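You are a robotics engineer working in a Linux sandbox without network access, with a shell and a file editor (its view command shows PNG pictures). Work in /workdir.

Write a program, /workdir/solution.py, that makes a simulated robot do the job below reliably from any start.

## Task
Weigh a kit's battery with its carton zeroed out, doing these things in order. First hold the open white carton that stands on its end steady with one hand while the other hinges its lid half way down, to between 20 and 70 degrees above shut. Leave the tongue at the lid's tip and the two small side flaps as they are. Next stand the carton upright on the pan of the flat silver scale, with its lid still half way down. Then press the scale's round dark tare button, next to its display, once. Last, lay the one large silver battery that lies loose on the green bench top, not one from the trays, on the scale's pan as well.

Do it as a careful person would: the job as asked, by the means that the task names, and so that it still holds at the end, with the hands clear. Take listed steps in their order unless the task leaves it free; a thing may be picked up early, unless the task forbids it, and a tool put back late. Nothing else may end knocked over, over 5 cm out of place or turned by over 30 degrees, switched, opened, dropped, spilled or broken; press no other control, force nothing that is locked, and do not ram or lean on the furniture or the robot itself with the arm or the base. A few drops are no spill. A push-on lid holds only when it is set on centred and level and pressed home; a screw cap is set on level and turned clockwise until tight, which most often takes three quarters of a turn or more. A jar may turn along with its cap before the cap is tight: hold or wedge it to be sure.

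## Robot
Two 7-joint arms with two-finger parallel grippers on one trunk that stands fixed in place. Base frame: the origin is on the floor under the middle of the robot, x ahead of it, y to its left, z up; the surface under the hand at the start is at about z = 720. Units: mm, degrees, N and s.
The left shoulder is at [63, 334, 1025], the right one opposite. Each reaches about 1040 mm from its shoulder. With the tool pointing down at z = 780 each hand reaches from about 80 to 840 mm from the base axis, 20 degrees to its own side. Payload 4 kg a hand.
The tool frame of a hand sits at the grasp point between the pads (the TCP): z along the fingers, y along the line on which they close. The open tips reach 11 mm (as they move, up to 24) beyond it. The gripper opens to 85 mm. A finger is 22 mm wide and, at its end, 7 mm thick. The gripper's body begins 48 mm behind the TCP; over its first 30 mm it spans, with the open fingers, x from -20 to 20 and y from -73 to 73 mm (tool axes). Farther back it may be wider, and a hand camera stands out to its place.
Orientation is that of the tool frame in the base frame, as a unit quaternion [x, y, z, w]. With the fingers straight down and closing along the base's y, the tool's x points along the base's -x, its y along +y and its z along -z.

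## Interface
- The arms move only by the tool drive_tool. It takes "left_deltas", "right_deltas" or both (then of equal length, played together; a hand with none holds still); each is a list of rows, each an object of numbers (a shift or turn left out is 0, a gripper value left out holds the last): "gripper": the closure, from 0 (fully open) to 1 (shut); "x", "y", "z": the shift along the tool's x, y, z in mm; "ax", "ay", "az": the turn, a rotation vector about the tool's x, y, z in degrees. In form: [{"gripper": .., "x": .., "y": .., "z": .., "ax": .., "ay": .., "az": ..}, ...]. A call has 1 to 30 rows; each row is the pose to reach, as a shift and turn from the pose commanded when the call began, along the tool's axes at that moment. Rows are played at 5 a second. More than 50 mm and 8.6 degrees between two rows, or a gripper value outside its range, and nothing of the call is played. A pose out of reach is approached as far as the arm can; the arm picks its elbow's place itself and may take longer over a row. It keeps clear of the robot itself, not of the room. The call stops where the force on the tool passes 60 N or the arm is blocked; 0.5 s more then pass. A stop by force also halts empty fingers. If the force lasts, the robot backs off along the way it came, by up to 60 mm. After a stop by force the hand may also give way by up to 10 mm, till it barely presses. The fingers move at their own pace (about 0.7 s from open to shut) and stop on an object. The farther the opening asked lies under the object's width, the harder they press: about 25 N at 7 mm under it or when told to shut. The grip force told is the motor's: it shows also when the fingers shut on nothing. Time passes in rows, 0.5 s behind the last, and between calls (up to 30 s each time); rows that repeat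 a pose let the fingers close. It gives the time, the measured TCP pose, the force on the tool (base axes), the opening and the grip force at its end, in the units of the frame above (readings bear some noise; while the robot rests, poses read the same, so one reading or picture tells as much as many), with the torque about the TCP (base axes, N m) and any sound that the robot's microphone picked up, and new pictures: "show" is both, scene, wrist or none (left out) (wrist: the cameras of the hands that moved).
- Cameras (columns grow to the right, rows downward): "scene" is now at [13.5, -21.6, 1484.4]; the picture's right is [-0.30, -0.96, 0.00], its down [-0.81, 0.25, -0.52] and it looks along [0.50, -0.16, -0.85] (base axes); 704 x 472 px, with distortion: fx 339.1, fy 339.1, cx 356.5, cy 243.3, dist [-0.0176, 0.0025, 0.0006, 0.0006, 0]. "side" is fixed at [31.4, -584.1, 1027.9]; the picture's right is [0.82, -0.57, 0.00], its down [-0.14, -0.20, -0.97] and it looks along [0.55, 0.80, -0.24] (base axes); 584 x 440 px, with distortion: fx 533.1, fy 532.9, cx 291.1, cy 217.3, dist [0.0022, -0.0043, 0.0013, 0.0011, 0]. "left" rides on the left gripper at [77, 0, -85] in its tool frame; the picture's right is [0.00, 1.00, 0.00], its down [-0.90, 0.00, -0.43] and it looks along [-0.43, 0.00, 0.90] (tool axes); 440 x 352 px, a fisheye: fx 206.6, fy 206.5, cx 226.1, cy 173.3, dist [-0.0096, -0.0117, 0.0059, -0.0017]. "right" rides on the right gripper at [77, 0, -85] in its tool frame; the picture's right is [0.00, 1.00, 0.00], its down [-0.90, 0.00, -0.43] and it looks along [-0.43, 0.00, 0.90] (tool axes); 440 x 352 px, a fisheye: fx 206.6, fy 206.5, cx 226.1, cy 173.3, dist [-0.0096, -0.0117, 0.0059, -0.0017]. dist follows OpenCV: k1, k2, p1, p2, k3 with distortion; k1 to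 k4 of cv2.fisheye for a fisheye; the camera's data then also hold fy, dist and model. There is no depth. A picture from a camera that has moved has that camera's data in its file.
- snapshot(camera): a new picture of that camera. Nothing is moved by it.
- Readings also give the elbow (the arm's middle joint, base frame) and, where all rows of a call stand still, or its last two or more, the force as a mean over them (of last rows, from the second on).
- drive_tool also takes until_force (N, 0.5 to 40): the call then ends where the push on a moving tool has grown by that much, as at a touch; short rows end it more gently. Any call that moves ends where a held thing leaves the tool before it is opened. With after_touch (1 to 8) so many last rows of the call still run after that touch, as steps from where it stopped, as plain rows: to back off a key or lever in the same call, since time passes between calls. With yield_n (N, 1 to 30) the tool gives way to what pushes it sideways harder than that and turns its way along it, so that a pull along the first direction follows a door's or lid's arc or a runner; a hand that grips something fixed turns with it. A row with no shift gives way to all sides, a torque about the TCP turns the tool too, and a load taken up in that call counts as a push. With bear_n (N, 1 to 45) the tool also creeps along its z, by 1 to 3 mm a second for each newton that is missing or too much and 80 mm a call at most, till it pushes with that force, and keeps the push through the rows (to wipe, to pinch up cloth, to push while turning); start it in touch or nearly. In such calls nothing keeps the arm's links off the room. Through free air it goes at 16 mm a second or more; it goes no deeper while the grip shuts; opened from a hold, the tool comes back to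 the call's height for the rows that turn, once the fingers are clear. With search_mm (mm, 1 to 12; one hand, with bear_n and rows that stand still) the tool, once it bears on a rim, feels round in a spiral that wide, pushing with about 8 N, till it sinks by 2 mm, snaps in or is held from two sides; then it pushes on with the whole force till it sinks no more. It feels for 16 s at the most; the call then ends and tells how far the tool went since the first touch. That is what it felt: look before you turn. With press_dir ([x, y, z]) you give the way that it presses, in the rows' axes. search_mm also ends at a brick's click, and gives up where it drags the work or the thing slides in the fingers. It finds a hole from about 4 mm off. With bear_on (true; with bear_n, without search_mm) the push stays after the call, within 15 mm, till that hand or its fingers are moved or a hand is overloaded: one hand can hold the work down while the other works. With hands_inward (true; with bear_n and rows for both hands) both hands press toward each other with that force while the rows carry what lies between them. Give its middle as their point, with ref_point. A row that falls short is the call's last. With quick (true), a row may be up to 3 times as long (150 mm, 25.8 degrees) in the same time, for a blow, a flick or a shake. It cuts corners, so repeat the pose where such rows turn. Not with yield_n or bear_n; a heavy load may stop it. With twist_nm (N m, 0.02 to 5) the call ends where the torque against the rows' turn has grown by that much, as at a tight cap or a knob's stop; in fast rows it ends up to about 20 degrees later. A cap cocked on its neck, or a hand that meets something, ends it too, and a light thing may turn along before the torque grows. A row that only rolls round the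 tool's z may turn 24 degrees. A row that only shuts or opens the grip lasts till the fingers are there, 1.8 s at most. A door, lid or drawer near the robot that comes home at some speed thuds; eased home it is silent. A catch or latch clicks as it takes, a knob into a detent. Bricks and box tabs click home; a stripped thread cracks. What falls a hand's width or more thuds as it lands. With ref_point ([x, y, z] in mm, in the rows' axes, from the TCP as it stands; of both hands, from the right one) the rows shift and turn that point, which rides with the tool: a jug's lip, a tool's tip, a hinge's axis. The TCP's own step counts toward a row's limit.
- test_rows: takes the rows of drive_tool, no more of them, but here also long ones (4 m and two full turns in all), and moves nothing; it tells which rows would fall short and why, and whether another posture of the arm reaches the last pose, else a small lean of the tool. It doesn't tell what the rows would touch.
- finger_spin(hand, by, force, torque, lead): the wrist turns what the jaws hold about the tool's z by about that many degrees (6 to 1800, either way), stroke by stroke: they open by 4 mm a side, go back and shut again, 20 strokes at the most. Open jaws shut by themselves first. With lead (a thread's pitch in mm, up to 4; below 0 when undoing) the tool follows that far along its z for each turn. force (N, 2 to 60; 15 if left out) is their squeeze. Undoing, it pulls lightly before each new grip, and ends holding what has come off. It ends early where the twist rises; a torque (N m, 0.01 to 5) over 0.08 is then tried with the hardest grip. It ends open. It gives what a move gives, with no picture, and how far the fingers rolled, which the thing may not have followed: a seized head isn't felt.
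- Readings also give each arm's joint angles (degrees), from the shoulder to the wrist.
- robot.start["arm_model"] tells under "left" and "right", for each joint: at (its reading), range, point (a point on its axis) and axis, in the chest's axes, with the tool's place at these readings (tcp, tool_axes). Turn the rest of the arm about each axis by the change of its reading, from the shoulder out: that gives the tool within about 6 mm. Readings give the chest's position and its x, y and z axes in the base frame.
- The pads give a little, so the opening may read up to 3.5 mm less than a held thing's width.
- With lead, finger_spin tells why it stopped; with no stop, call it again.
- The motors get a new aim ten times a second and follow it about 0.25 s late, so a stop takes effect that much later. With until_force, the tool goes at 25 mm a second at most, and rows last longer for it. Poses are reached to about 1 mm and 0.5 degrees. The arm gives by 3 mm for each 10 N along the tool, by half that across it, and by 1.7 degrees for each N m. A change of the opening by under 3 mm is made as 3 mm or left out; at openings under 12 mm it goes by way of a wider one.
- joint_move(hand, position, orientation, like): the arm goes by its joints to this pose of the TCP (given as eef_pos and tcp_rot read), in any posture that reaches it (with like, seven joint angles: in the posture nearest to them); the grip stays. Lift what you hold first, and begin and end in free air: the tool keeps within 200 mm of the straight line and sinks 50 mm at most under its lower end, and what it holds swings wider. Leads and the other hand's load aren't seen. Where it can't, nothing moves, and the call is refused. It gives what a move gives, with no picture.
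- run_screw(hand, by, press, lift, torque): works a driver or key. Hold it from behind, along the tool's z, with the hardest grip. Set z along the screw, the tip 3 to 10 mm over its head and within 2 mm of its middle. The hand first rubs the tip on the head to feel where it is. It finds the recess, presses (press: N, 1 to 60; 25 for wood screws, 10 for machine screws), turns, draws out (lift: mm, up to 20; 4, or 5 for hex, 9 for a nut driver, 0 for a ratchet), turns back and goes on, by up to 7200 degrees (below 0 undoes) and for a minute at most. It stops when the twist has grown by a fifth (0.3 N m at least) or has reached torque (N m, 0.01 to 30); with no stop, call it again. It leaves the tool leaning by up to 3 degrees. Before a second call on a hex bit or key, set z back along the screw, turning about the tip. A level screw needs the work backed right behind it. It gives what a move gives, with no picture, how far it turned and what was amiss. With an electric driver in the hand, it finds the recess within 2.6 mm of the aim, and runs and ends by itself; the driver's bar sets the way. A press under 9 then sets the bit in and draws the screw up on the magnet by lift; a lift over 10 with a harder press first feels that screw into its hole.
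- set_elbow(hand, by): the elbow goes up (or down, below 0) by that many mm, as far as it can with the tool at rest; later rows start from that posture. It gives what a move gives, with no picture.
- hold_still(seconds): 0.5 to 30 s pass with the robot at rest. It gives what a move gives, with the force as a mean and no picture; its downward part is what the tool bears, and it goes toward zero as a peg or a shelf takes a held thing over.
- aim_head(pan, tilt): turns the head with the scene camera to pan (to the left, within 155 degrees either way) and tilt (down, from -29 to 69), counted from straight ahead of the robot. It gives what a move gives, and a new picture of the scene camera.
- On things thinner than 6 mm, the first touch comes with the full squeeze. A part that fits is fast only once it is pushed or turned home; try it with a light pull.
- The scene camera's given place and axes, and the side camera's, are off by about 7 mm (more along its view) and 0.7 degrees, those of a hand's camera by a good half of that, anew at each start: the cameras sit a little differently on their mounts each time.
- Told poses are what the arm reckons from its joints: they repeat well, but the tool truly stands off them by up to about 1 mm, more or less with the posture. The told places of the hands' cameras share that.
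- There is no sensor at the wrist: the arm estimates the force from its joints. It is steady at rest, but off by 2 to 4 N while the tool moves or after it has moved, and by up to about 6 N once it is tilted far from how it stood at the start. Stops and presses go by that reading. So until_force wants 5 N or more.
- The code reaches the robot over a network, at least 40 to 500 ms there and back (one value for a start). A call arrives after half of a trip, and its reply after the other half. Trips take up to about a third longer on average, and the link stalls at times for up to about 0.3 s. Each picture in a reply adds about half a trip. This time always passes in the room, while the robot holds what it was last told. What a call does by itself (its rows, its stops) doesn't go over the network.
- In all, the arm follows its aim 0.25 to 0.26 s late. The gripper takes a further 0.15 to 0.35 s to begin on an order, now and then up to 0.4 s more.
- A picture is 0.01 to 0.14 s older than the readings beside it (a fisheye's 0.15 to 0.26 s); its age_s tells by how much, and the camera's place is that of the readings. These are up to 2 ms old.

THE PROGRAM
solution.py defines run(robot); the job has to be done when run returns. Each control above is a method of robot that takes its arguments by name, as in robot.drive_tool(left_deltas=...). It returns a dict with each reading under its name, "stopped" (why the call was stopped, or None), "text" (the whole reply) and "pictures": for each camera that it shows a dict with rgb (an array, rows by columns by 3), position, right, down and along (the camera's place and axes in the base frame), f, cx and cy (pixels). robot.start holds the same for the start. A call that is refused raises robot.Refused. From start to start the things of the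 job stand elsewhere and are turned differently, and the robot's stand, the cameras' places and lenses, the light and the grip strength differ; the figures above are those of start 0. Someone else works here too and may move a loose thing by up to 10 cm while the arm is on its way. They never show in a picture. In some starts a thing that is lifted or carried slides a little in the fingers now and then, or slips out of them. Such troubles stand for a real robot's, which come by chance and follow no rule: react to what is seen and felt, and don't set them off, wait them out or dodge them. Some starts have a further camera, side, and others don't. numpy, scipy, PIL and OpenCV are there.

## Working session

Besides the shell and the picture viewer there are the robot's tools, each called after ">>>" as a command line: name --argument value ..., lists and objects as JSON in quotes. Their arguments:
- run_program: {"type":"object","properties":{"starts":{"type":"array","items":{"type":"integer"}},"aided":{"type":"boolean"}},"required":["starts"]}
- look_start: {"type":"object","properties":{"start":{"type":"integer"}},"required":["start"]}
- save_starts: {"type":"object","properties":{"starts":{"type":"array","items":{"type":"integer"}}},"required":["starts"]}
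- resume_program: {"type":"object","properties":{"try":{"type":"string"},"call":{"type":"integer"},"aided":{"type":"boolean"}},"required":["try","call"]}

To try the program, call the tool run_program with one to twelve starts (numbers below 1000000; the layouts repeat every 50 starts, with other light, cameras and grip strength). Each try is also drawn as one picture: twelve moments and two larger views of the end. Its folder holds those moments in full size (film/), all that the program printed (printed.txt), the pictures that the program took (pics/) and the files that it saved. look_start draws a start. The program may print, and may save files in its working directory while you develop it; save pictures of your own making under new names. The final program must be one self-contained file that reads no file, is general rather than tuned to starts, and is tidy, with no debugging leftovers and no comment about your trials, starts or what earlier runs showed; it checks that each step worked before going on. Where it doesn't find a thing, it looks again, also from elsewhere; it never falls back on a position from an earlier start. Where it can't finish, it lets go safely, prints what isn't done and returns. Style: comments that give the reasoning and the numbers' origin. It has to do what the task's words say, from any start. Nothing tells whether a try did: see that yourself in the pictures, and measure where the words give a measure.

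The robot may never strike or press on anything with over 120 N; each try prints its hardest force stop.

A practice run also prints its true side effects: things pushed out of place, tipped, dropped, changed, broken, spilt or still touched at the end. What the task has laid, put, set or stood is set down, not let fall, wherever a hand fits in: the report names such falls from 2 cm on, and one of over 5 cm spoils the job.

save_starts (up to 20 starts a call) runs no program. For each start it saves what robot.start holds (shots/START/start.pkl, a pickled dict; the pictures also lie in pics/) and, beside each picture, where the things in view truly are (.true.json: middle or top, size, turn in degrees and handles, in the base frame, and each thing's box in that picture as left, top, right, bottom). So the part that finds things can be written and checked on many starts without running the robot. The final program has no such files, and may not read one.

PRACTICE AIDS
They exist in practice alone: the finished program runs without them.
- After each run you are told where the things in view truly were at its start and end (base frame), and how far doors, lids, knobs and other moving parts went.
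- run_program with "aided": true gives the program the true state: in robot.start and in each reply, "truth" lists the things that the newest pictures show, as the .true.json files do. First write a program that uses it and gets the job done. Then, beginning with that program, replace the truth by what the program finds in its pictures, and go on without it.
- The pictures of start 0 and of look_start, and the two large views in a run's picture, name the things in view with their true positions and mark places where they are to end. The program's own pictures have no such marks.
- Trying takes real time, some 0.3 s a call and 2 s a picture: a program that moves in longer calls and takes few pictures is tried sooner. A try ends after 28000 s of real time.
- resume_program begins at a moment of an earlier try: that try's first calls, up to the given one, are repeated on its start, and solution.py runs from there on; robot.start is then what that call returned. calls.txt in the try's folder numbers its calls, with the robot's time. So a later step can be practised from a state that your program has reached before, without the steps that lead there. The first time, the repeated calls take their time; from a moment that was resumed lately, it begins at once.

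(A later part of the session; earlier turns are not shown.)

```bash
cd /workdir && cat src/a_head.py src/b_arm.py src/c_view.py
```

```text
"""Weigh a kit's battery with its carton zeroed out.

One hand grips the carton's body from its narrow side, the shut fingers of the other
push the lid half way down, and the first hand stands the carton on the pan. Then one
hand presses the tare button and lays the battery beside the carton. Things are found
by fitting their outlines to the pictures, and are looked at again just before they are
touched. Units are mm, degrees and N, in the base frame unless said otherwise.
"""
import math
from contextlib import suppress
from typing import NamedTuple

import cv2
import numpy as np
from scipy import ndimage
from scipy.spatial.transform import Rotation, Slerp

HANDS = ("left", "right")
CAMERAS = (*HANDS, "scene")
UP = np.array([0.0, 0.0, 1.0])
BENCH_Z = 720.0          # from the robot's description; descents onto it are force-guarded

# Sizes of the things, as measured on them.
CARTON_W, CARTON_D, CARTON_H = 62.0, 22.0, 98.0
LID_LENGTH, TONGUE_LENGTH = 21.0, 12.0       # the tongue carries on in the lid's plane
LID_OPEN = 118.0         # the open lid leans back by this much from shut
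FLAP_LENGTH, FLAP_LEAN = 13.0, 10.0
SCALE_L, SCALE_W, SCALE_H, SCALE_CORNER = 220.0, 170.0, 18.0, 18.0
# Places on the scale from its middle: x points away from the display, y to the left.
PAN_MIDDLE, PAN_HALF = np.array([18.0, 0.0]), np.array([70.0, 73.0])
BUTTON_AT, BUTTON_RADIUS, BUTTON_RISE = np.array([-86.0, -55.0]), 9.0, 3.0
DISPLAY_AT, DISPLAY_HALF = np.array([-86.0, 0.0]), np.array([12.0, 30.0])
CELL_L, CELL_W, CELL_H = 62.0, 29.0, 9.0     # the battery's body
CELL_TAPE = 6.0          # yellow tape covers this much of one end
CELL_LEAD = 32.0         # wire and plug stand out this far from the taped end
PAN_Z = BENCH_Z + SCALE_H

TIP = 24.0               # nearly shut fingertips reach this far beyond the TCP
FULL_OPENING = 85.0


class Trouble(Exception):
    """A step did not work; the message says what was seen or felt."""


# --------------------------------------------------------------------------- geometry

class Pose(NamedTuple):
    """The pose of a tool or a thing: its place, and a matrix whose columns are its x, y and z."""
    p: np.ndarray
    R: np.ndarray

    def shifted(self, by):
        return Pose(self.p + by, self.R)

    def backed(self, mm):
        return Pose(self.p - mm * self.R[:, 2], self.R)

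    def at_height(self, z):
        return Pose(np.array([self.p[0], self.p[1], z]), self.R)

    def world(self, points):
        return np.asarray(points, float) @ self.R.T + self.p

    def local(self, points):
        return (np.asarray(points, float) - self.p) @ self.R

    def holding(self, pose):
        """A pose that is given in this one's frame, in the base frame."""
        return Pose(self.world(pose.p), self.R @ pose.R)

    def within(self, frame):
        return Pose(frame.local(self.p), frame.R.T @ self.R)

    def turned(self, angle):
        return Pose(self.p, Rotation.from_euler("z", angle, degrees=True).as_matrix() @ self.R)

    @property
    def yaw(self):
        return math.degrees(math.atan2(self.R[1, 0] - self.R[0, 1], self.R[0, 0] + self.R[1, 1]))

    @property
    def tilt(self):
        return math.degrees(math.acos(min(1.0, self.R[2, 2])))


def spot(p, yaw):
    """The pose of an upright thing: the middle of its underside, and the heading of its x."""
    return Pose(np.array(p, float), np.eye(3)).turned(yaw)


def unit(v):
    v = np.asarray(v, float)
    return v / (np.linalg.norm(v, axis=-1, keepdims=True) + 1e-12)


def cos(angle):
    return np.cos(np.radians(angle))


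def sin(angle):
    return np.sin(np.radians(angle))


def heading(angle):
    return np.stack([cos(angle), sin(angle), 0.0 * angle], axis=-1)


def wrap(angle):
    return (angle + 180.0) % 360.0 - 180.0


def tool_axes(z, x):
    """Axes with the fingers along z and the camera's side as near to x as can be."""
    z = unit(z)
    x = unit(x - z * np.dot(x, z))
    return np.column_stack([x, np.cross(z, x), z])


def aimed(azimuth, pitch):
    """Fingers pointing along azimuth and down by pitch, closing level, camera on top."""
    ahead = heading(azimuth)
    return tool_axes(ahead * cos(pitch) - UP * sin(pitch), ahead * sin(pitch) + UP * cos(pitch))


def downward(camera_side):
    """Fingers straight down, with the camera on the side that this heading points to."""
    return aimed(camera_side, 90.0)


def turn_between(a, b):
    return math.degrees(Rotation.from_matrix(a.R.T @ b.R).magnitude())


def in_steps(poses, step, turn):
    """The straight way through the poses, cut into steps of at most so many mm and degrees."""
    out = [poses[0]]
    for a, b in zip(poses, poses[1:]):
        count = max(1, math.ceil(max(np.linalg.norm(b.p - a.p) / step, turn_between(a, b) / turn)))
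        shares = np.arange(1, count + 1) / count
        turns = Slerp([0, 1], Rotation.from_matrix([a.R, b.R]))(shares).as_matrix()
        out += [Pose(a.p + (b.p - a.p) * s, R) for s, R in zip(shares, turns)]
    return out


# --------------------------------------------------------------------------- the arms

def hand_balls(opening):
    """Balls (x, y, z, radius in the tool frame) that cover the gripper, camera and wrist."""
    half = opening / 2
    balls = [(0, 0, -70, 26), (-5, 0, -105, 43), (0, 0, -140, 44), (85, 0, -100, 26)]
    balls += [(0, 0, z, 47) for z in (-185, -230, -270, -310)]
    for side in (1, -1):
        balls += [(0, side * (half + 5), 11, 12), (0, side * (half + 7), -10, 14),
                  (0, side * (half + 16), -35, 18), (0, side * (46 + half / 6), -62, 20),
                  (55, side * 28, -158, 22)]
    return np.array(balls, float)


def placed(balls, pose):
    return np.column_stack([balls[:, :3] @ pose.R.T + pose.p, balls[:, 3]])


def rod(a, b, radius, count):
    """Balls along the line from a to b; a and b may be stacks of points."""
    shares = np.linspace(0, 1, count)[:, None]
    centres = np.asarray(a)[..., None, :] * (1 - shares) + np.asarray(b)[..., None, :] * shares
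    return np.concatenate([centres, np.full(centres.shape[:-1] + (1,), radius)], axis=-1)


def gap(a, b):
    """The least distance between two sets of balls; a may be a stack of sets."""
    apart = np.linalg.norm(a[..., :, None, :3] - b[:, :3], axis=-1)
    return (apart - a[..., :, None, 3] - b[:, 3]).min(axis=(-1, -2))


# The post that carries the head, as the hand cameras show it.
MAST = rod([-35.0, 0.0, BENCH_Z], [-35.0, 0.0, 1500.0], 40.0, 16)


class Arm:
    """An arm as a ball shoulder, a hinge elbow and a ball wrist.

    The real joints are offset by some 6 mm, which changes the angles by 2 to 3 degrees:
    good enough to choose postures that stay well inside the joints' ranges.
    """

    def __init__(self, start, hand):
        model = start["arm_model"][hand]
        turn, shift, points, axes = np.eye(3), np.zeros(3), [], []
        for angle, point, axis in zip(model["at"], model["point"], model["axis"]):
            # Turn every joint back to zero, where the arm stands straight up.
            points.append(turn @ point + shift)
            axes.append(turn @ unit(axis))
            back = Rotation.from_rotvec(-angle * unit(axis), degrees=True).as_matrix()
            shift = turn @ (point - back @ point) + shift
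            turn = turn @ back
        self.signs = np.round(np.sum(axes, axis=1))
        self.ranges = np.array(model["range"], float)
        self.shoulder = points[1] + start["chest position"]
        self.upper = points[3][2] - points[1][2]
        self.fore = points[5][2] - points[3][2]
        self.hand = (turn @ model["tcp"] + shift)[2] - points[5][2]
        self.tool_at_zero = np.round(turn @ np.array(model["tool_axes"]).T)

    def postures(self, pose):
        """All sets of joint angles for a pose, with the elbow swung round in 4 degree steps."""
        wrist = pose.p - pose.R[:, 2] * self.hand
        span = np.linalg.norm(wrist - self.shoulder)
        if not self.upper - self.fore + 20 < span < self.upper + self.fore - 10:
            return np.zeros((0, 7))
        line = (wrist - self.shoulder) / span
        along = (span ** 2 + self.upper ** 2 - self.fore ** 2) / (2 * span)
        high = unit(UP - line * line[2] + 1e-6)
        swing = np.arange(0, 360, 4)[:, None]
        out = cos(swing) * high + sin(swing) * np.cross(line, high)
        elbow = self.shoulder + along * line + math.sqrt(self.upper ** 2 - along ** 2) * out
        upper, fore = unit(elbow - self.shoulder), unit(wrist - elbow)
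        hinge = unit(np.cross(upper, fore))
        at_shoulder = np.stack([np.cross(hinge, upper), hinge, upper], axis=2)
        at_wrist = np.stack([np.cross(hinge, fore), hinge, fore], axis=1) @ pose.R @ self.tool_at_zero.T
        bend = np.arccos(np.sum(upper * fore, axis=1))[:, None]

        def ball_joint(m, s):
            return np.column_stack([np.arctan2(s * m[:, 1, 2], s * m[:, 0, 2]),
                                    s * np.arccos(np.clip(m[:, 2, 2], -1, 1)),
                                    np.arctan2(s * m[:, 2, 1], -s * m[:, 2, 0])])

        return self.signs * np.degrees(np.vstack([
            np.hstack([ball_joint(at_shoulder, i), bend, ball_joint(at_wrist, j)])
            for i in (1, -1) for j in (1, -1)]))

    def chain(self, angles):
        """Elbow, wrist and TCP for each row of joint angles."""
        angles = np.atleast_2d(angles) * self.signs
        upper = Rotation.from_euler("ZYZ", angles[:, :3], degrees=True)
        fore = upper * Rotation.from_euler("YZ", angles[:, 3:5], degrees=True)
        hand = fore * Rotation.from_euler("YZ", angles[:, 5:], degrees=True)
        elbow = self.shoulder + upper.apply(UP * self.upper)
        wrist = elbow + fore.apply(UP * self.fore)
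        return elbow, wrist, wrist + hand.apply(UP * self.hand)

    def link_balls(self, angles):
        elbow, wrist, _ = self.chain(angles)
        shoulder = np.broadcast_to(self.shoulder, elbow.shape)
        return np.concatenate([rod(shoulder, elbow, 52.0, 7), rod(elbow, wrist, 50.0, 6)], axis=1)

    def balls(self, angles, pose, opening):
        foot = np.array([*self.shoulder[:2], BENCH_Z])
        return np.vstack([rod(foot, self.shoulder, 52.0, 6), self.link_balls(angles)[0],
                          placed(hand_balls(opening), pose)])

    def margin(self, angles):
        return np.minimum(angles - self.ranges[:, 0], self.ranges[:, 1] - angles).min(axis=-1)

    def follow(self, angles, poses):
        """Joint angles (pose, posture, joint) along a way, moving as little as the robot does."""
        trail = []
        for pose in poses:
            options = self.postures(pose)
            if len(options) == 0:
                return None
            change = wrap(options[None] - angles[:, None])
            nearest = (change ** 2).sum(axis=2).argmin(axis=1)
            angles = angles + change[np.arange(len(angles)), nearest]
            trail.append(angles)
        return np.array(trail)


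def shortfall(have, want, none):
    """A cost that is 0 while there is as much as wanted and grows to 100 where it is used up."""
    return 100.0 * np.maximum(0.0, (want - have) / (want - none)) ** 2


class Route(NamedTuple):
    """A planned way: its cost (100 and more is not fit to run) and its joint angles."""
    cost: float
    poses: list
    trail: np.ndarray


NO_ROUTE = Route(math.inf, [], np.zeros((0, 7)))
ARM_FLOOR = BENCH_Z + 125.0      # the tallest things on the bench end below this


def plan_route(arm, poses, now, others, opening, keep_posture=False):
    """The best posture in which to run through the poses, clear of the balls in others."""
    steps = in_steps(poses, 45.0, 12.0)
    if keep_posture:
        starts = np.array([now], float)
    else:
        starts = arm.postures(steps[0])[::2]
        starts = starts[arm.margin(starts) > 10]
        if len(starts):
            starts = starts[arm.chain(starts)[0][:, 2] > ARM_FLOOR + 70]
    trail = arm.follow(starts, steps) if len(starts) else None
    if trail is None:
        return NO_ROUTE
    others = np.vstack([others, MAST])
    links = arm.link_balls(trail.reshape(-1, 7))
    lowest = (links[..., 2] - links[..., 3]).min(axis=1)
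    cost = (shortfall(arm.margin(trail), 35.0, 6.0)
            + shortfall(lowest, ARM_FLOOR + 25, ARM_FLOOR - 15).reshape(trail.shape[:2])
            + shortfall(links[:, 6, 2], ARM_FLOOR + 220, ARM_FLOOR).reshape(trail.shape[:2])
            + shortfall(gap(links, others), 90.0, 15.0).reshape(trail.shape[:2])).max(axis=0)
    # A joint that must race between two steps marks a singular posture.
    if len(trail) > 1:
        cost += shortfall(-np.abs(np.diff(trail, axis=0)).max(axis=(0, 2)), -22.0, -50.0)
    if not keep_posture:
        # The arm gets there by its joints: prefer a short swing that keeps the elbow high.
        swing = now + np.linspace(0, 1, 7)[:, None, None] * (starts - now)
        dip = np.min([p[:, 2] for p in arm.chain(swing.reshape(-1, 7))], axis=0)
        cost += 0.5 * shortfall(dip.reshape(7, -1).min(axis=0), ARM_FLOOR + 90, ARM_FLOOR)
        cost += 0.03 * np.linalg.norm(starts - now, axis=1)
    hands = np.array([placed(hand_balls(opening), pose) for pose in steps])
    best = int(np.argmin(cost))
    return Route(float(cost[best] + shortfall(gap(hands, others).min(), 25.0, -5.0)), poses, trail[:, best])


# Swings by the joints may sink by 50 mm and the hand hangs 75 mm lower when it rolls:
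# from this height on they pass over the carton's lid.
SWING_Z = BENCH_Z + 255.0


def over(arm, pose):
    """The pose lifted to swinging height, and drawn toward the shoulder where the reach runs out."""
    high = pose.at_height(SWING_Z)
    out = high.p - high.R[:, 2] * arm.hand - arm.shoulder
    reach = math.sqrt((arm.upper + arm.fore - 45) ** 2 - out[2] ** 2)
    return high.shifted(-unit(out * (1, 1, 0)) * max(0.0, np.hypot(*out[:2]) - reach))


def way_out(arm, pose, back=70.0):
    """Back along the fingers till they are clear of any of the things, then up."""
    return [pose.backed(back), over(arm, pose.backed(back))]


def lookout(hand, x, y, z):
    """Fingers down but leaning in from the hand's own side, so that its camera sees the middle."""
    inward = -1.0 if hand == "left" else 1.0
    return Pose(np.array([x, y, z], float), tool_axes([0, 0.4 * inward, -1], -heading(0)))


# Pairs of places from which the hands look at the bench: over all things, and out of the
# head camera's view of the work. The later ones see behind what hides things from the first.
LOOKOUTS = [{"left": lookout("left", x, left, z), "right": lookout("right", x, right, z)}
            for x, left, right, z in ((400, 330, -230, 1000), (540, 280, -170, 1010), (300, 260, -280, 1030))]
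# While one hand works alone the other stands out to its side, beyond all that is to be reached.
PARK = {"left": lookout("left", 360, 540, 1030), "right": lookout("right", 360, -520, 1030)}


class Refusal(Trouble):
    """The robot would not do a move, and nothing has moved."""


class Body:
    """The robot's controls, with its newest readings."""

    def __init__(self, robot):
        self.robot = robot
        self.state = robot.start
        self.arms = {hand: Arm(robot.start, hand) for hand in HANDS}
        # How far each camera sits off its told place; for a hand's, in the tool's axes.
        self.mount = {camera: np.zeros(3) for camera in CAMERAS}
        self.parked = {}
        for hand, arm in self.arms.items():
            angles = plan_route(arm, [PARK[hand]], self.angles(hand), MAST, FULL_OPENING).trail[0]
            self.parked[hand] = arm.balls(angles, PARK[hand], FULL_OPENING)

    def call(self, control, **arguments):
        try:
            reply = getattr(self.robot, control)(**arguments)
        except self.robot.Refused as refusal:
            raise Refusal(f"{control} was refused: {refusal}") from None
        if "left_eef_pos" in reply:
            self.state = reply
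        return reply

    def pose(self, hand):
        return Pose(np.array(self.state[hand + "_eef_pos"], float),
                    Rotation.from_quat(self.state[hand + "_tcp_rot"]).as_matrix())

    def angles(self, hand):
        return np.array(self.state[hand + "_joint angles"], float)

    def opening(self, hand):
        return float(self.state[hand + "_opening"])

    def balls(self, hand):
        return self.arms[hand].balls(self.angles(hand), self.pose(hand), self.opening(hand))

    def plan(self, hand, poses, opening, keep_posture=False):
        return plan_route(self.arms[hand], poses, self.angles(hand), self.balls(other(hand)),
                          opening, keep_posture)

    def plan_alone(self, hand, poses, opening):
        """A route for a hand once the other is parked."""
        return plan_route(self.arms[hand], poses, self.angles(hand), self.parked[other(hand)], opening)

    def rows(self, hand, steps):
        here = self.pose(hand)
        rows = []
        for pose in steps:
            shift = here.R.T @ (pose.p - here.p)
            turn = Rotation.from_matrix(here.R.T @ pose.R).as_rotvec(degrees=True)
            rows.append(dict(zip(("x", "y", "z", "ax", "ay", "az"), map(float, (*shift, *turn)))))
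        return rows

    def drive(self, hand, poses, step=35.0, turn=6.0, exact=True, **guards):
        """Move straight through the poses; gives why the robot stopped early, or None."""
        steps = in_steps([self.pose(hand), *poses], step, turn)[1:]
        steps.append(steps[-1])              # a repeated row lets the arm settle
        for first in range(0, len(steps), 28):
            rows = {hand + "_deltas": self.rows(hand, steps[first:first + 28])}
            # A row out of reach would be approached off the line, so ask beforehand.
            if exact and "every row is in reach" not in self.call("test_rows", **rows)["text"]:
                raise Refusal(f"the {hand} hand cannot go that way")
            stopped = self.call("drive_tool", **rows, **guards)["stopped"]
            if stopped:
                return stopped
        return None

    def move(self, hand, poses, step=35.0, turn=6.0, exact=True):
        """Like drive, for ways on which nothing should be met."""
        stopped = self.drive(hand, poses, step, turn, exact)
        if stopped:
            raise Trouble(f"the {hand} hand was stopped: {stopped}")

    def rise(self, hand, back=70.0):
        """Take a low hand up to swinging height, or as near to it as the arm can."""
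        if self.pose(hand).p[2] < SWING_Z - 15:
            self.move(hand, way_out(self.arms[hand], self.pose(hand), back), 25.0, exact=False)

    def swing(self, hand, route):
        """Go by the joints to the first pose of a route, in the posture planned for it."""
        if route.cost == math.inf:
            raise Refusal(f"the {hand} arm has no posture for that place")
        first = route.poses[0]
        stopped = self.call("joint_move", hand=hand, position=first.p.tolist(),
                            orientation=Rotation.from_matrix(first.R).as_quat().tolist(),
                            like=route.trail[0].tolist())["stopped"]
        if stopped:
            raise Trouble(f"the {hand} arm was stopped: {stopped}")

    def enter(self, hand, route):
        """Swing to a route's start; in two halves if the robot finds one swing too wide."""
        try:
            self.swing(hand, route)
        except Refusal:
            if route.cost == math.inf:
                raise
            way = in_steps([self.pose(hand), route.poses[0]], 20.0, 5.0)
            halfway = way[len(way) // 2]
            halfway = halfway.shifted(heading(0) * max(0.0, 430.0 - halfway.p[0]) + UP * 30.0)
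            self.swing(hand, self.plan(hand, [halfway], self.opening(hand)))
            self.swing(hand, route)

    def send(self, hand, pose):
        """To a place high over the bench: up first, then straight, if the posture allows it."""
        self.rise(hand)
        here = self.pose(hand)
        if np.linalg.norm(here.p - pose.p) < 5 and turn_between(here, pose) < 3:
            return
        if self.plan(hand, [here, pose], FULL_OPENING, keep_posture=True).cost < 40:
            with suppress(Refusal):
                return self.move(hand, [pose], 45.0, 8.0)
        with suppress(Refusal):
            return self.enter(hand, self.plan(hand, [pose], FULL_OPENING))
        # Up here it does no harm to fall short: the robot keeps clear of itself.
        self.move(hand, [pose], 45.0, 8.0, exact=False)

    def grip(self, hand, opening):
        row = {"gripper": float(np.clip(1 - opening / FULL_OPENING, 0, 1))}
        self.call("drive_tool", **{hand + "_deltas": [row, row]})
        return self.opening(hand)

    def look(self, camera, *hiding):
        """A new view; besides the arms, further sets of balls may hide things from it."""
        picture = self.call("snapshot", camera=camera)["pictures"][camera]
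        view = View(picture, np.vstack([*(self.balls(hand) for hand in HANDS), *hiding]))
        view.place += self.pose(camera).R @ self.mount[camera] if camera in HANDS else self.mount[camera]
        return view


def other(hand):
    return HANDS[1 - HANDS.index(hand)]


# --------------------------------------------------------------------------- pictures

class View:
    """A picture with its camera, and for each pixel how unlike the green bench it is."""

    def __init__(self, picture, robot_balls):
        self.rgb = np.asarray(picture["rgb"], np.float32)
        self.place = np.array(picture["position"], float)
        self.axes = np.array([picture["right"], picture["down"], picture["along"]], float)
        self.focal = np.array([picture["f"], picture.get("fy", picture["f"])])
        self.centre = np.array([picture["cx"], picture["cy"]])
        self.dist = np.array(picture.get("dist", np.zeros(5)), float)
        self.fisheye = picture.get("model") == "fisheye"
        smooth = cv2.GaussianBlur(self.rgb, (0, 0), 0.7)
        self.grey = np.log(smooth.mean(axis=2) + 8)
        # Green over red is the bench's mark: shadows leave it alone, and dividing by the
        # bench's own value takes out most of a colour cast.
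        greenness = np.log((smooth[..., 1] + 6) / (smooth[..., 0] + 6))
        bench = greenness > 0.3
        typical = np.median(greenness[bench]) if bench.any() else 0.6
        self.thing = np.clip((0.85 - greenness / typical) / 0.5, 0, 1).astype(np.float32)
        self.yellow = np.log((smooth[..., 0] + 8) / (smooth[..., 2] + 8))
        # A hand camera sits inside the balls that cover it; those hide nothing from it.
        near = np.linalg.norm(robot_balls[:, :3] - self.place, axis=1) < robot_balls[:, 3] + 15
        self.robot_balls = robot_balls[~near]

    def project(self, points):
        x, y, z = np.moveaxis((np.asarray(points, float) - self.place) @ self.axes.T, -1, 0)
        k = self.dist
        if self.fisheye:
            r = np.hypot(x, y) + 1e-9
            angle = np.arctan2(r, z)
            a2 = np.minimum(angle ** 2, 2.0)     # the polynomial holds only inside the picture
            gain = angle * (1 + a2 * (k[0] + a2 * (k[1] + a2 * (k[2] + a2 * k[3])))) / r
            return np.stack([x * gain, y * gain], axis=-1) * self.focal + self.centre
        x, y = x / np.maximum(z, 1.0), y / np.maximum(z, 1.0)
        r2 = np.minimum(x * x + y * y, 4.0)
        gain = 1 + r2 * (k[0] + r2 * (k[1] + r2 * k[4]))
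        return np.stack([x * gain + 2 * k[2] * x * y + k[3] * (r2 + 2 * x * x),
                         y * gain + 2 * k[3] * x * y + k[2] * (r2 + 2 * y * y)],
                        axis=-1) * self.focal + self.centre

    def sample(self, image, points, outside=0.0):
        """The image's values where points in space show; the points may have any shape."""
        pixels = self.project(points).astype(np.float32)
        flat = np.pad(pixels.reshape(-1, 2), ((0, -pixels[..., 0].size % 512 + 512), (0, 0)))
        values = cv2.remap(image, flat.reshape(-1, 512, 2), None, cv2.INTER_LINEAR, borderValue=outside)
        return values.ravel()[:pixels[..., 0].size].reshape(pixels.shape[:-1])

    def sees(self, points):
        """Whether each point is inside the picture and not behind the robot."""
        pixels = self.project(points)
        inside = np.all((pixels > 2) & (pixels < np.array(self.grey.shape[::-1]) - 3), axis=-1)
        # The fisheye's round picture ends about 62 degrees off its axis.
        rays = unit(points - self.place)
        inside &= rays @ self.axes[2] > cos(60.0)
        reach = np.linalg.norm(points - self.place, axis=-1, keepdims=True)
        centres = self.robot_balls[:, :3] - self.place
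        along = rays @ centres.T
        miss = np.sum(centres ** 2, axis=1) - along ** 2
        return inside & ~np.any((along > 0) & (along < reach) & (miss < self.robot_balls[:, 3] ** 2), axis=-1)


class Clutter:
    """Where something may stand on the bench, as a grid of 10 mm cells.

    A cell is free if any picture shows bench behind it; what is left is an outer bound
    of the things, so nearness to it is a cost and not a ban.
    """
    CELL = 10.0
    LOW = np.array([100.0, -520.0, BENCH_Z + 5])
    SHAPE = (82, 112, 12)

    def __init__(self, views):
        self.centres = self.LOW + self.CELL * np.moveaxis(np.indices(self.SHAPE), 0, -1)
        taken = np.ones(self.SHAPE, bool)
        for view in views:
            # Widen the things by 3 pixels, about the error of the cameras' places.
            solid = cv2.morphologyEx((view.thing > 0.5).astype(np.uint8), cv2.MORPH_OPEN, np.ones((2, 2)))
            solid = cv2.dilate(solid, np.ones((7, 7))).astype(np.float32)
            taken[taken] = view.sample(solid, self.centres[taken], 1.0) > 0.5
        # Nothing floats in the air, but a tub may widen upward, by one cell in four.
        for z in range(1, self.SHAPE[2]):
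            below = taken[..., z - 1]
            taken[..., z] &= below if z % 4 else ndimage.binary_dilation(below, np.ones((3, 3)))
        # The floor before the bench is not green either, and from over the bench it hides up
        # to 50 mm of air. Only its lowest layer is kept: a kerb that loads are not to cross.
        edge = np.argmax(taken[..., 0].mean(axis=1) < 0.7)
        taken[:edge + 5, :, 1:] = False
        self.taken = ndimage.binary_opening(taken, np.ones((2, 2, 1)))       # slivers are no things

    def without(self, *boxes):
        """The distance field, less the columns that stand in boxes (pose, half length, half width, height)."""
        taken = self.taken.copy()
        for pose, half_x, half_y, height in boxes:
            x, y, z = np.moveaxis(pose.local(self.centres), -1, 0)
            taller = np.any(taken & (z > height), axis=2, keepdims=True)
            taken &= taller | (np.abs(x) > half_x) | (np.abs(y) > half_y)
        outside, inside = (ndimage.distance_transform_edt(cells) for cells in (~taken, taken))
        return np.where(taken, 0.5 - inside, outside - 0.5) * self.CELL

    @classmethod
    def room(cls, field, balls):
        """How far each ball stays from what the field holds."""
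        index = (balls[..., :3] - cls.LOW) / cls.CELL
        inside = np.clip(index, 0, np.array(cls.SHAPE) - 1)
        near = ndimage.map_coordinates(field, inside.reshape(-1, 3).T, order=1).reshape(balls.shape[:-1])
        beyond = cls.CELL * np.linalg.norm(index - inside, axis=-1)
        return np.where(beyond > 0, np.hypot(np.maximum(near, 0), beyond), near) - balls[..., 3]
```

```bash
cd /workdir && cat src/d_find.py
```

```text
# --------------------------------------------------------------------------- outlines

class Probes(NamedTuple):
    """Pairs of points on either side of a shape's visible edges, in the shape's frame."""
    inner: np.ndarray
    outer: np.ndarray
    outline: np.ndarray      # whether the outer point is off the shape
    weight: np.ndarray       # the length of edge that the pair stands for, in pixels


class Shape:
    """A thing as flat convex faces (label, corners); an edge shows where the label changes."""

    def __init__(self, faces, spacing):
        self.faces = [(label, np.array(corners, float)) for label, corners in faces]
        pieces = []
        for _, corners in self.faces:
            for a, b in zip(corners, np.roll(corners, -1, axis=0)):
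                count = math.ceil(np.linalg.norm(b - a) / spacing)
                pieces += [(a + (b - a) * (i + 0.5) / count, (b - a) / count) for i in range(count)]
        pieces = np.array(pieces)
        single = np.unique(pieces[:, 0].round(1), axis=0, return_index=True)[1]
        self.middles, self.runs = pieces[single, 0], pieces[single, 1]

    def labels(self, eye, points):
        """The label of the nearest face on the ray from the eye to each point, or -1."""
        rays = points - eye
        nearest, found = np.full(len(points), np.inf), np.full(len(points), -1)
        for label, corners in self.faces:
            sides = np.roll(corners, -1, axis=0) - corners
            normal = np.cross(sides[0], sides[1])
            depth = (corners[0] - eye) @ normal / (rays @ normal + 1e-9)
            inward = np.cross(normal, sides)
            hit = np.all((eye + rays * depth[:, None]) @ inward.T > np.sum(corners * inward, axis=1), axis=1)
            hit &= (depth > 0) & (depth < nearest)
            nearest[hit], found[hit] = depth[hit], label
        return found

    def probes(self, view, pose, offset):
        eye = pose.local(view.place)
        rays = self.middles - eye
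        pixel = np.linalg.norm(rays, axis=1) / view.focal[0]
        # An edge is blurred over 3 to 4 pixels, so nearer probes would tell nothing more.
        step = unit(np.cross(rays, self.runs)) * np.maximum(offset, 1.8 * pixel)[:, None]
        first, second = self.labels(eye, self.middles + step), self.labels(eye, self.middles - step)
        step[first < second] *= -1
        keep = (first != second) & view.sees(pose.world(self.middles))
        middles, step = self.middles[keep], step[keep]
        # Edges that fall on one another in the picture, as those of a face seen edge on
        # do, share their weight: else such a pose would count one edge several times.
        pixels = view.project(pose.world(middles))
        runs = view.project(pose.world(middles + self.runs[keep])) - pixels
        lengths, along = np.linalg.norm(runs, axis=1) + 0.01, unit(runs)
        beside = along[:, ::-1] * (1, -1)
        apart, ahead = (np.abs(axis @ pixels.T - np.sum(axis * pixels, axis=1)[:, None]) for axis in (beside, along))
        overlap = np.clip((lengths[:, None] + lengths) / 2 - ahead, 0, lengths) * (apart < 3)
        return Probes(middles + step, middles - step, np.minimum(first, second)[keep] < 0,
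                      lengths ** 2 / overlap.sum(axis=1))


def rectangle(middle, half, z):
    return [(middle[0] + i * half[0], middle[1] + j * half[1], z) for i, j in ((-1, -1), (1, -1), (1, 1), (-1, 1))]


def block(outline, height, top, walls):
    """The faces of an outline raised by a height, with these labels for its top and walls."""
    low = np.array(outline, float)
    high = low + UP * height
    return [(top, high)] + [(walls[i % len(walls)], [low[i - 1], low[i], high[i], high[i - 1]])
                            for i in range(len(low))]


def carton_shape(lid):
    x, y = CARTON_W / 2, CARTON_D / 2
    faces = block(rectangle((0, 0), (x, y), 0), CARTON_H, 0, (1, 2))
    for half, start, end in ((x, 0.0, LID_LENGTH), (x - 2, LID_LENGTH, LID_LENGTH + TONGUE_LENGTH)):
        faces.append((3, [(side * half, y - out * cos(lid), CARTON_H + out * sin(lid))
                          for side, out in ((-1, start), (1, start), (1, end), (-1, end))]))
    for side in (-1, 1):
        faces.append((4, [(side * (x + out * sin(FLAP_LEAN)), edge, CARTON_H + out * cos(FLAP_LEAN))
                          for edge, out in ((6 - y, 0), (y - 2, 0), (y - 2, FLAP_LENGTH), (6 - y, FLAP_LENGTH))]))
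    return Shape(faces, 3.0)


def scale_shape():
    inner = rectangle((0, 0), (SCALE_L / 2 - SCALE_CORNER, SCALE_W / 2 - SCALE_CORNER), 0)
    outline = [corner + SCALE_CORNER * heading(180 + 90 * i + angle)
               for i, corner in enumerate(inner) for angle in (0, 30, 60, 90)]
    button = [(*BUTTON_AT, SCALE_H + 2) + BUTTON_RADIUS * heading(angle) for angle in range(0, 360, 30)]
    # The lower half of its walls mirrors the bench and does not show.
    return Shape(block(np.array(outline) + UP * SCALE_H / 2, SCALE_H / 2, 0, (0,))
                 + [(1, button), (2, rectangle(DISPLAY_AT, DISPLAY_HALF, SCALE_H + 0.2))], 6.0)


def cell_shape():
    tape = rectangle((CELL_L / 2 - CELL_TAPE / 2, 0), (CELL_TAPE / 2, CELL_W / 2), CELL_H + 0.1)
    wire = rectangle((CELL_L / 2 + CELL_LEAD / 2 - 4, 0), (CELL_LEAD / 2 - 4, 2), CELL_H / 2)
    plug = rectangle((CELL_L / 2 + CELL_LEAD - 4, 0), (4, 3.5), CELL_H / 2)
    return Shape(block(rectangle((0, 0), (CELL_L / 2, CELL_W / 2), 0), CELL_H, 0, (0,))
                 + [(1, tape), (2, wire), (3, plug)], 3.0)


SCALE, CELL = scale_shape(), cell_shape()


def agreement(views, probes, places, turns, shading=1.0):
    """How well each of a stack of poses puts the probes astride the pictures' edges, -1 to 1.

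    An edge counts where bench lies outside it or, by the share given as shading, where the
    brightness steps; bench inside the shape speaks against the pose.
    """
    total, weights = 0.0, 20.0       # a few pixels of matching edge prove nothing
    for view, probe in zip(views, probes):
        points = np.stack([probe.inner, probe.outer]) @ np.swapaxes(turns, 1, 2)[:, None] + places[:, None, None]
        (thing, beyond), (grey, other_grey) = (np.swapaxes(view.sample(image, points, 1.0), 0, 1)
                                               for image in (view.thing, view.grey))
        # A step of 15 percent, five times the grain, counts half.
        step = np.abs(grey - other_grey)
        edge = np.maximum(probe.outline * (thing - beyond), shading * step / (step + 0.15))
        # Edges within the shape depend on the light, so they have less say.
        weight = probe.weight * np.where(probe.outline, 1.0, 0.4 * shading)
        total, weights = total + (thing * edge - 0.5 * (1 - thing)) @ weight, weights + weight.sum()
    return total / weights + np.zeros(len(places))


class Fit(NamedTuple):
    pose: Pose
    score: float


LEVEL = np.eye(3)[:2]


def fit(shape, start, views, spread, shading=1.0, shifts=LEVEL, axis=UP, pivot=None):
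    """The best pose within about twice the spread (mm), by rounds of random tries that close in.

    The thing may shift along the rows of shifts and turn about the axis through the pivot.
    """
    dice = np.random.default_rng(0)
    radius = np.linalg.norm(shape.middles - shape.middles.mean(axis=0), axis=1).mean()
    pivot = start.p if pivot is None else pivot
    tries = np.vstack([np.zeros(len(shifts) + 1), dice.normal(0, spread, (400, len(shifts) + 1))])
    pose = start
    while True:
        probes = [shape.probes(view, pose, min(6.0, 0.6 * spread)) for view in views]
        turns = Rotation.from_rotvec(np.outer(tries[:, -1] / radius, axis)).as_matrix()
        places = pivot + turns @ (start.p - pivot) + tries[:, :-1] @ shifts
        scores = agreement(views, probes, places, turns @ start.R, shading)
        order = np.argsort(-scores)
        pose = Pose(places[order[0]], turns[order[0]] @ start.R)
        if spread < 0.4:
            return Fit(pose, float(scores[order[0]]))
        # Steps along the differences of good tries follow a ridge that plain noise would miss.
        spread *= 0.7
        good = tries[order[:20]]
        a, b, c = good[dice.integers(0, len(good), (3, 160))]
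        tries = np.vstack([good, a + 0.7 * (b - c) + dice.normal(0, 0.4 * spread, a.shape)])


def match(shape, pose, views):
    """The fit at a pose with its height left free: close by, a camera's last 2 mm of error show."""
    return fit(shape, pose, views, 1.5, shifts=np.eye(3))


def mount_error(view, tool):
    """How far a hand's camera sits off its told place (tool axes), from its own open fingers."""
    # Each pad shows its light narrow side and its dark gripping face; it is 36 long.
    faces = []
    for side in (-1, 1):
        inner, outer = side * FULL_OPENING / 2, side * (FULL_OPENING / 2 + 6.5)
        faces += [(0, [(11, inner, 8), (11, outer, 8), (11, outer, -28), (11, inner, -28)]),
                  (1, [(11, inner, 8), (-11, inner, 8), (-11, inner, -28), (11, inner, -28)])]
    pads = fit(Shape(faces, 1.5), tool, [view], 5.0, shifts=np.eye(3), axis=np.zeros(3))
    return -tool.local(pads.pose.p) if pads.score > 0.55 else np.zeros(3)


# The part of the bench top that the hands reach, as a map.
MAP_STEP = 4.0
MAP = np.moveaxis(np.mgrid[100:930:MAP_STEP, -480:560:MAP_STEP, BENCH_Z:BENCH_Z + 1], 0, -1)[:, :, 0]


def head_error(head, hand_views):
    """The shift that lays the head camera's map of the bench over that of the hand cameras.

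    Its 0.7 degrees of error come to 10 to 25 mm on the bench, which is a carton's depth.
    """
    def edges(view):
        thing = view.sample(view.thing, MAP + UP * 10, 1.0)
        return (thing - cv2.GaussianBlur(thing, (0, 0), 4)) * view.sees(MAP)

    reach = 10
    match = cv2.matchTemplate(sum(map(edges, hand_views)), edges(head)[reach:-reach, reach:-reach], cv2.TM_CCORR)
    match = cv2.resize(match, None, fx=5, fy=5, interpolation=cv2.INTER_CUBIC)
    return np.array([*(np.array(np.unravel_index(np.argmax(match), match.shape)) - 2) / 5 - reach, 0]) * MAP_STEP


def likely_places(views, half, heights, count):
    """Where an upright thing with this half footprint, which fills these heights, stands out."""
    rim = 12.0
    # The mean over the pictures, the near ones first; what none of them sees counts as covered.
    filled, weights = 1e-3, 1e-3
    for view in views:
        for z in heights:
            points = MAP + UP * z
            weight = view.sees(points) * view.focal[0] ** 2 / np.sum((points - view.place) ** 2, axis=-1)
            filled, weights = filled + weight * view.sample(view.thing, points), weights + weight
    solid = filled / weights
    reach = math.ceil((np.hypot(*half) + 2 * rim) / MAP_STEP)
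    u, v = MAP_STEP * np.mgrid[-reach:reach + 1, -reach:reach + 1]
    contrast = np.zeros(solid.shape)
    for yaw in range(0, 180, 15):
        beyond = np.maximum(np.abs(u * cos(yaw) + v * sin(yaw)) - half[0], np.abs(v * cos(yaw) - u * sin(yaw)) - half[1])
        core, ring = beyond < 0, np.abs(beyond - rim) < rim / 2
        contrast = np.maximum(contrast, cv2.filter2D(solid, -1, core / core.sum() - ring / ring.sum()))
    peaks = np.argwhere((contrast == ndimage.maximum_filter(contrast, 11)) & (contrast > 0.15))
    peaks = sorted(map(tuple, peaks), key=lambda peak: -contrast[peak])[:count]
    return [MAP[peak] for peak in peaks]


def off_scale(scale, points):
    """How far points are outside the scale's rim, seen from above; below 0 they are over it."""
    return (np.abs(scale.local(points)[..., :2]) - (SCALE_L / 2, SCALE_W / 2)).max(axis=-1)


def inside_pan(scale, points):
    """How far the outermost of the points is inside the pan's edge."""
    return (PAN_HALF - np.abs(scale.local(points)[..., :2] - PAN_MIDDLE)).min(axis=(-1, -2))


def resting(scale, pose):
    """The pose upright on what is under it, which is the bench or the scale."""
    on_scale = scale is not None and off_scale(scale, pose.p) < 0
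    return spot([*pose.p[:2], PAN_Z if on_scale else BENCH_Z], pose.yaw)


def any_way_round(shape, views, poses, shading):
    """Fits near the best of the poses, and near the best that faces the other way."""
    # A first guess lies up to 25 mm off; the fit that follows makes up the last 5.
    shifts = np.array([(x, y, 0) for x in range(-20, 21, 4) for y in range(-20, 21, 4)])
    rough = []
    for pose in poses:
        probes = [shape.probes(view, pose, 5.0) for view in views]
        scores = agreement(views, probes, pose.p + shifts, np.tile(pose.R, (len(shifts), 1, 1)), shading)
        rough.append(Fit(pose.shifted(shifts[np.argmax(scores)]), scores.max()))
    first = max(rough, key=lambda found: found.score)
    second = max((found for found in rough if abs(wrap(found.pose.yaw - first.pose.yaw)) > 120),
                 key=lambda found: found.score)
    return [fit(shape, found.pose, views, 3.0, shading) for found in (first, second)]


def mark_contrast(views, channel, pose, mark, around):
    """By how much a channel is higher on a thing's mark than around it, where that shows best."""
    mark, around = pose.world(mark), pose.world(around)
    contrasts = [view.sample(channel(view), mark).mean() - np.median(view.sample(channel(view), around))
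                 for view in views if view.sees(mark).all()]
    return max(contrasts, default=0.0)


def button_shows(views, scale):
    ring = heading(np.arange(0, 360, 30))
    middle = np.array([*BUTTON_AT, SCALE_H + 2])
    return mark_contrast(views, lambda view: -view.grey, scale, middle + ring * 6.5, middle + ring * 15)


def tape_shows(views, cell):
    def across(x):
        return [(x, y, CELL_H) for y in (-9, -5, 5, 9)]

    # If that end is raised on something, the tape shows up to its own width off.
    return max(mark_contrast(views, lambda view: view.yellow, cell, across(CELL_L / 2 - CELL_TAPE / 2 + off),
                             across(-20) + across(0) + across(15)) for off in (-3, 0, 3, 6))


YAWS = range(0, 360, 15)
# Seen from afar, the right thing matches 0.4 to 0.8 of its outline, and what merely looks
# like it up to 0.25, or 0.5 if it is the same shape but lacks the mark. Close by the right
# one matches 0.6 and more on the bench, and 0.45 on the pan, where no green sets it off.
FAR_MATCH, SURE_MATCH, NEAR_MATCH, PAN_MATCH = 0.28, 0.45, 0.45, 0.3


def best_of(groups):
    """The best pose from groups of fits, or None; ends with the first group that leaves no doubt."""
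    best = Fit(None, FAR_MATCH)
    for fits in groups:
        best = max([best, *fits], key=lambda found: found.score)
        if best.score > SURE_MATCH:
            break
    return best.pose


def find_scale(views, last):
    def groups():
        if last is not None:
            yield [found for found in [fit(SCALE, last, views, 5.0)] if found.score > SURE_MATCH]
        for place in likely_places(views, (SCALE_L / 2, SCALE_W / 2), [SCALE_H], 3):
            fits = any_way_round(SCALE, views, [spot(place, yaw) for yaw in YAWS], 0.0)
            # Its two ends have one outline: the dark button tells them apart.
            found = max((fit(SCALE, found.pose, views, 2.0) for found in fits),
                        key=lambda found: button_shows(views, found.pose))
            yield [found] if button_shows(views, found.pose) > 0.15 else []

    return best_of(groups())


def find_carton(views, scale, last, lid):
    shape = carton_shape(lid)

    def groups():
        # Against the pan there is no green to tell it by, so there its shading has to do.
        if last is not None and last.p[2] > BENCH_Z + 9:
            yield [found for found in [fit(shape, last, views, 4.0)] if found.score > SURE_MATCH]
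        for place in likely_places(views, (CARTON_W / 2, CARTON_D / 2), [15, 40, 65, 90], 6):
            yield any_way_round(shape, views, [resting(scale, spot(place, yaw)) for yaw in YAWS], 0.0)

    return best_of(groups())


def tape_places(views, scale):
    """The two yellowest small spots on the scale or beside it."""
    points = MAP + UP * np.where(off_scale(scale, MAP) < 0, SCALE_H + CELL_H, CELL_H)[..., None]
    spots = np.zeros(MAP.shape[:2])
    for view in views:
        yellow = view.sample(view.yellow, points)
        spots += (yellow - ndimage.grey_opening(yellow, 5)) * view.sees(points)
    spots *= off_scale(scale, MAP) < CELL_L
    peaks = np.argwhere(spots == ndimage.maximum_filter(spots, 11))
    return [MAP[peak] for peak in sorted(map(tuple, peaks), key=lambda peak: -spots[peak])[:2]]


def find_cell(views, scale, last):
    """The loose battery; those in the trays have its tape, but no bench around them."""
    def taped(fits):
        return [found for found in fits if tape_shows(views, found.pose) > 0.25]

    def groups():
        if last is not None and last.p[2] > BENCH_Z + 9:
            yield taped([fit(CELL, last, views, 3.0)])
        for place in likely_places(views, (CELL_L / 2, CELL_W / 2), [CELL_H], 10):
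            yield taped(any_way_round(CELL, views, [resting(scale, spot(place, yaw)) for yaw in YAWS], 0.0))
        for place in tape_places(views, scale):
            poses = [resting(scale, spot(place - heading(yaw) * (CELL_L - CELL_TAPE) / 2, yaw)) for yaw in YAWS]
            yield taped(any_way_round(CELL, views, poses, 1.0))

    return best_of(groups())


def lid_angle(view, carton, expected):
    """The lid's angle above shut that fits the picture best."""
    # The carton's place may be off by up to 3 mm, which would pass for many degrees.
    places = carton.p + np.mgrid[-3:4, -3:4, -3:4].reshape(3, -1).T
    turns = np.tile(carton.R, (len(places), 1, 1))

    def score(lid):
        probes = carton_shape(lid).probes(view, carton, 0.0)
        # Summed, not averaged: a lid that explains more pixels of edge is the likelier one.
        explained = (agreement([view], [probes], places, turns).max() - NEAR_MATCH) * probes.weight.sum()
        # White on white, two angles may fit nearly alike. What is expected decides only
        # then: it is worth 20 pixels at most, of the 200 or so that the right angle explains.
        return explained - min(20.0, 0.6 * abs(lid - expected))

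    rough = max(range(0, 136, 3), key=score)
    return float(max((rough - 1, rough, rough + 1), key=score))
```

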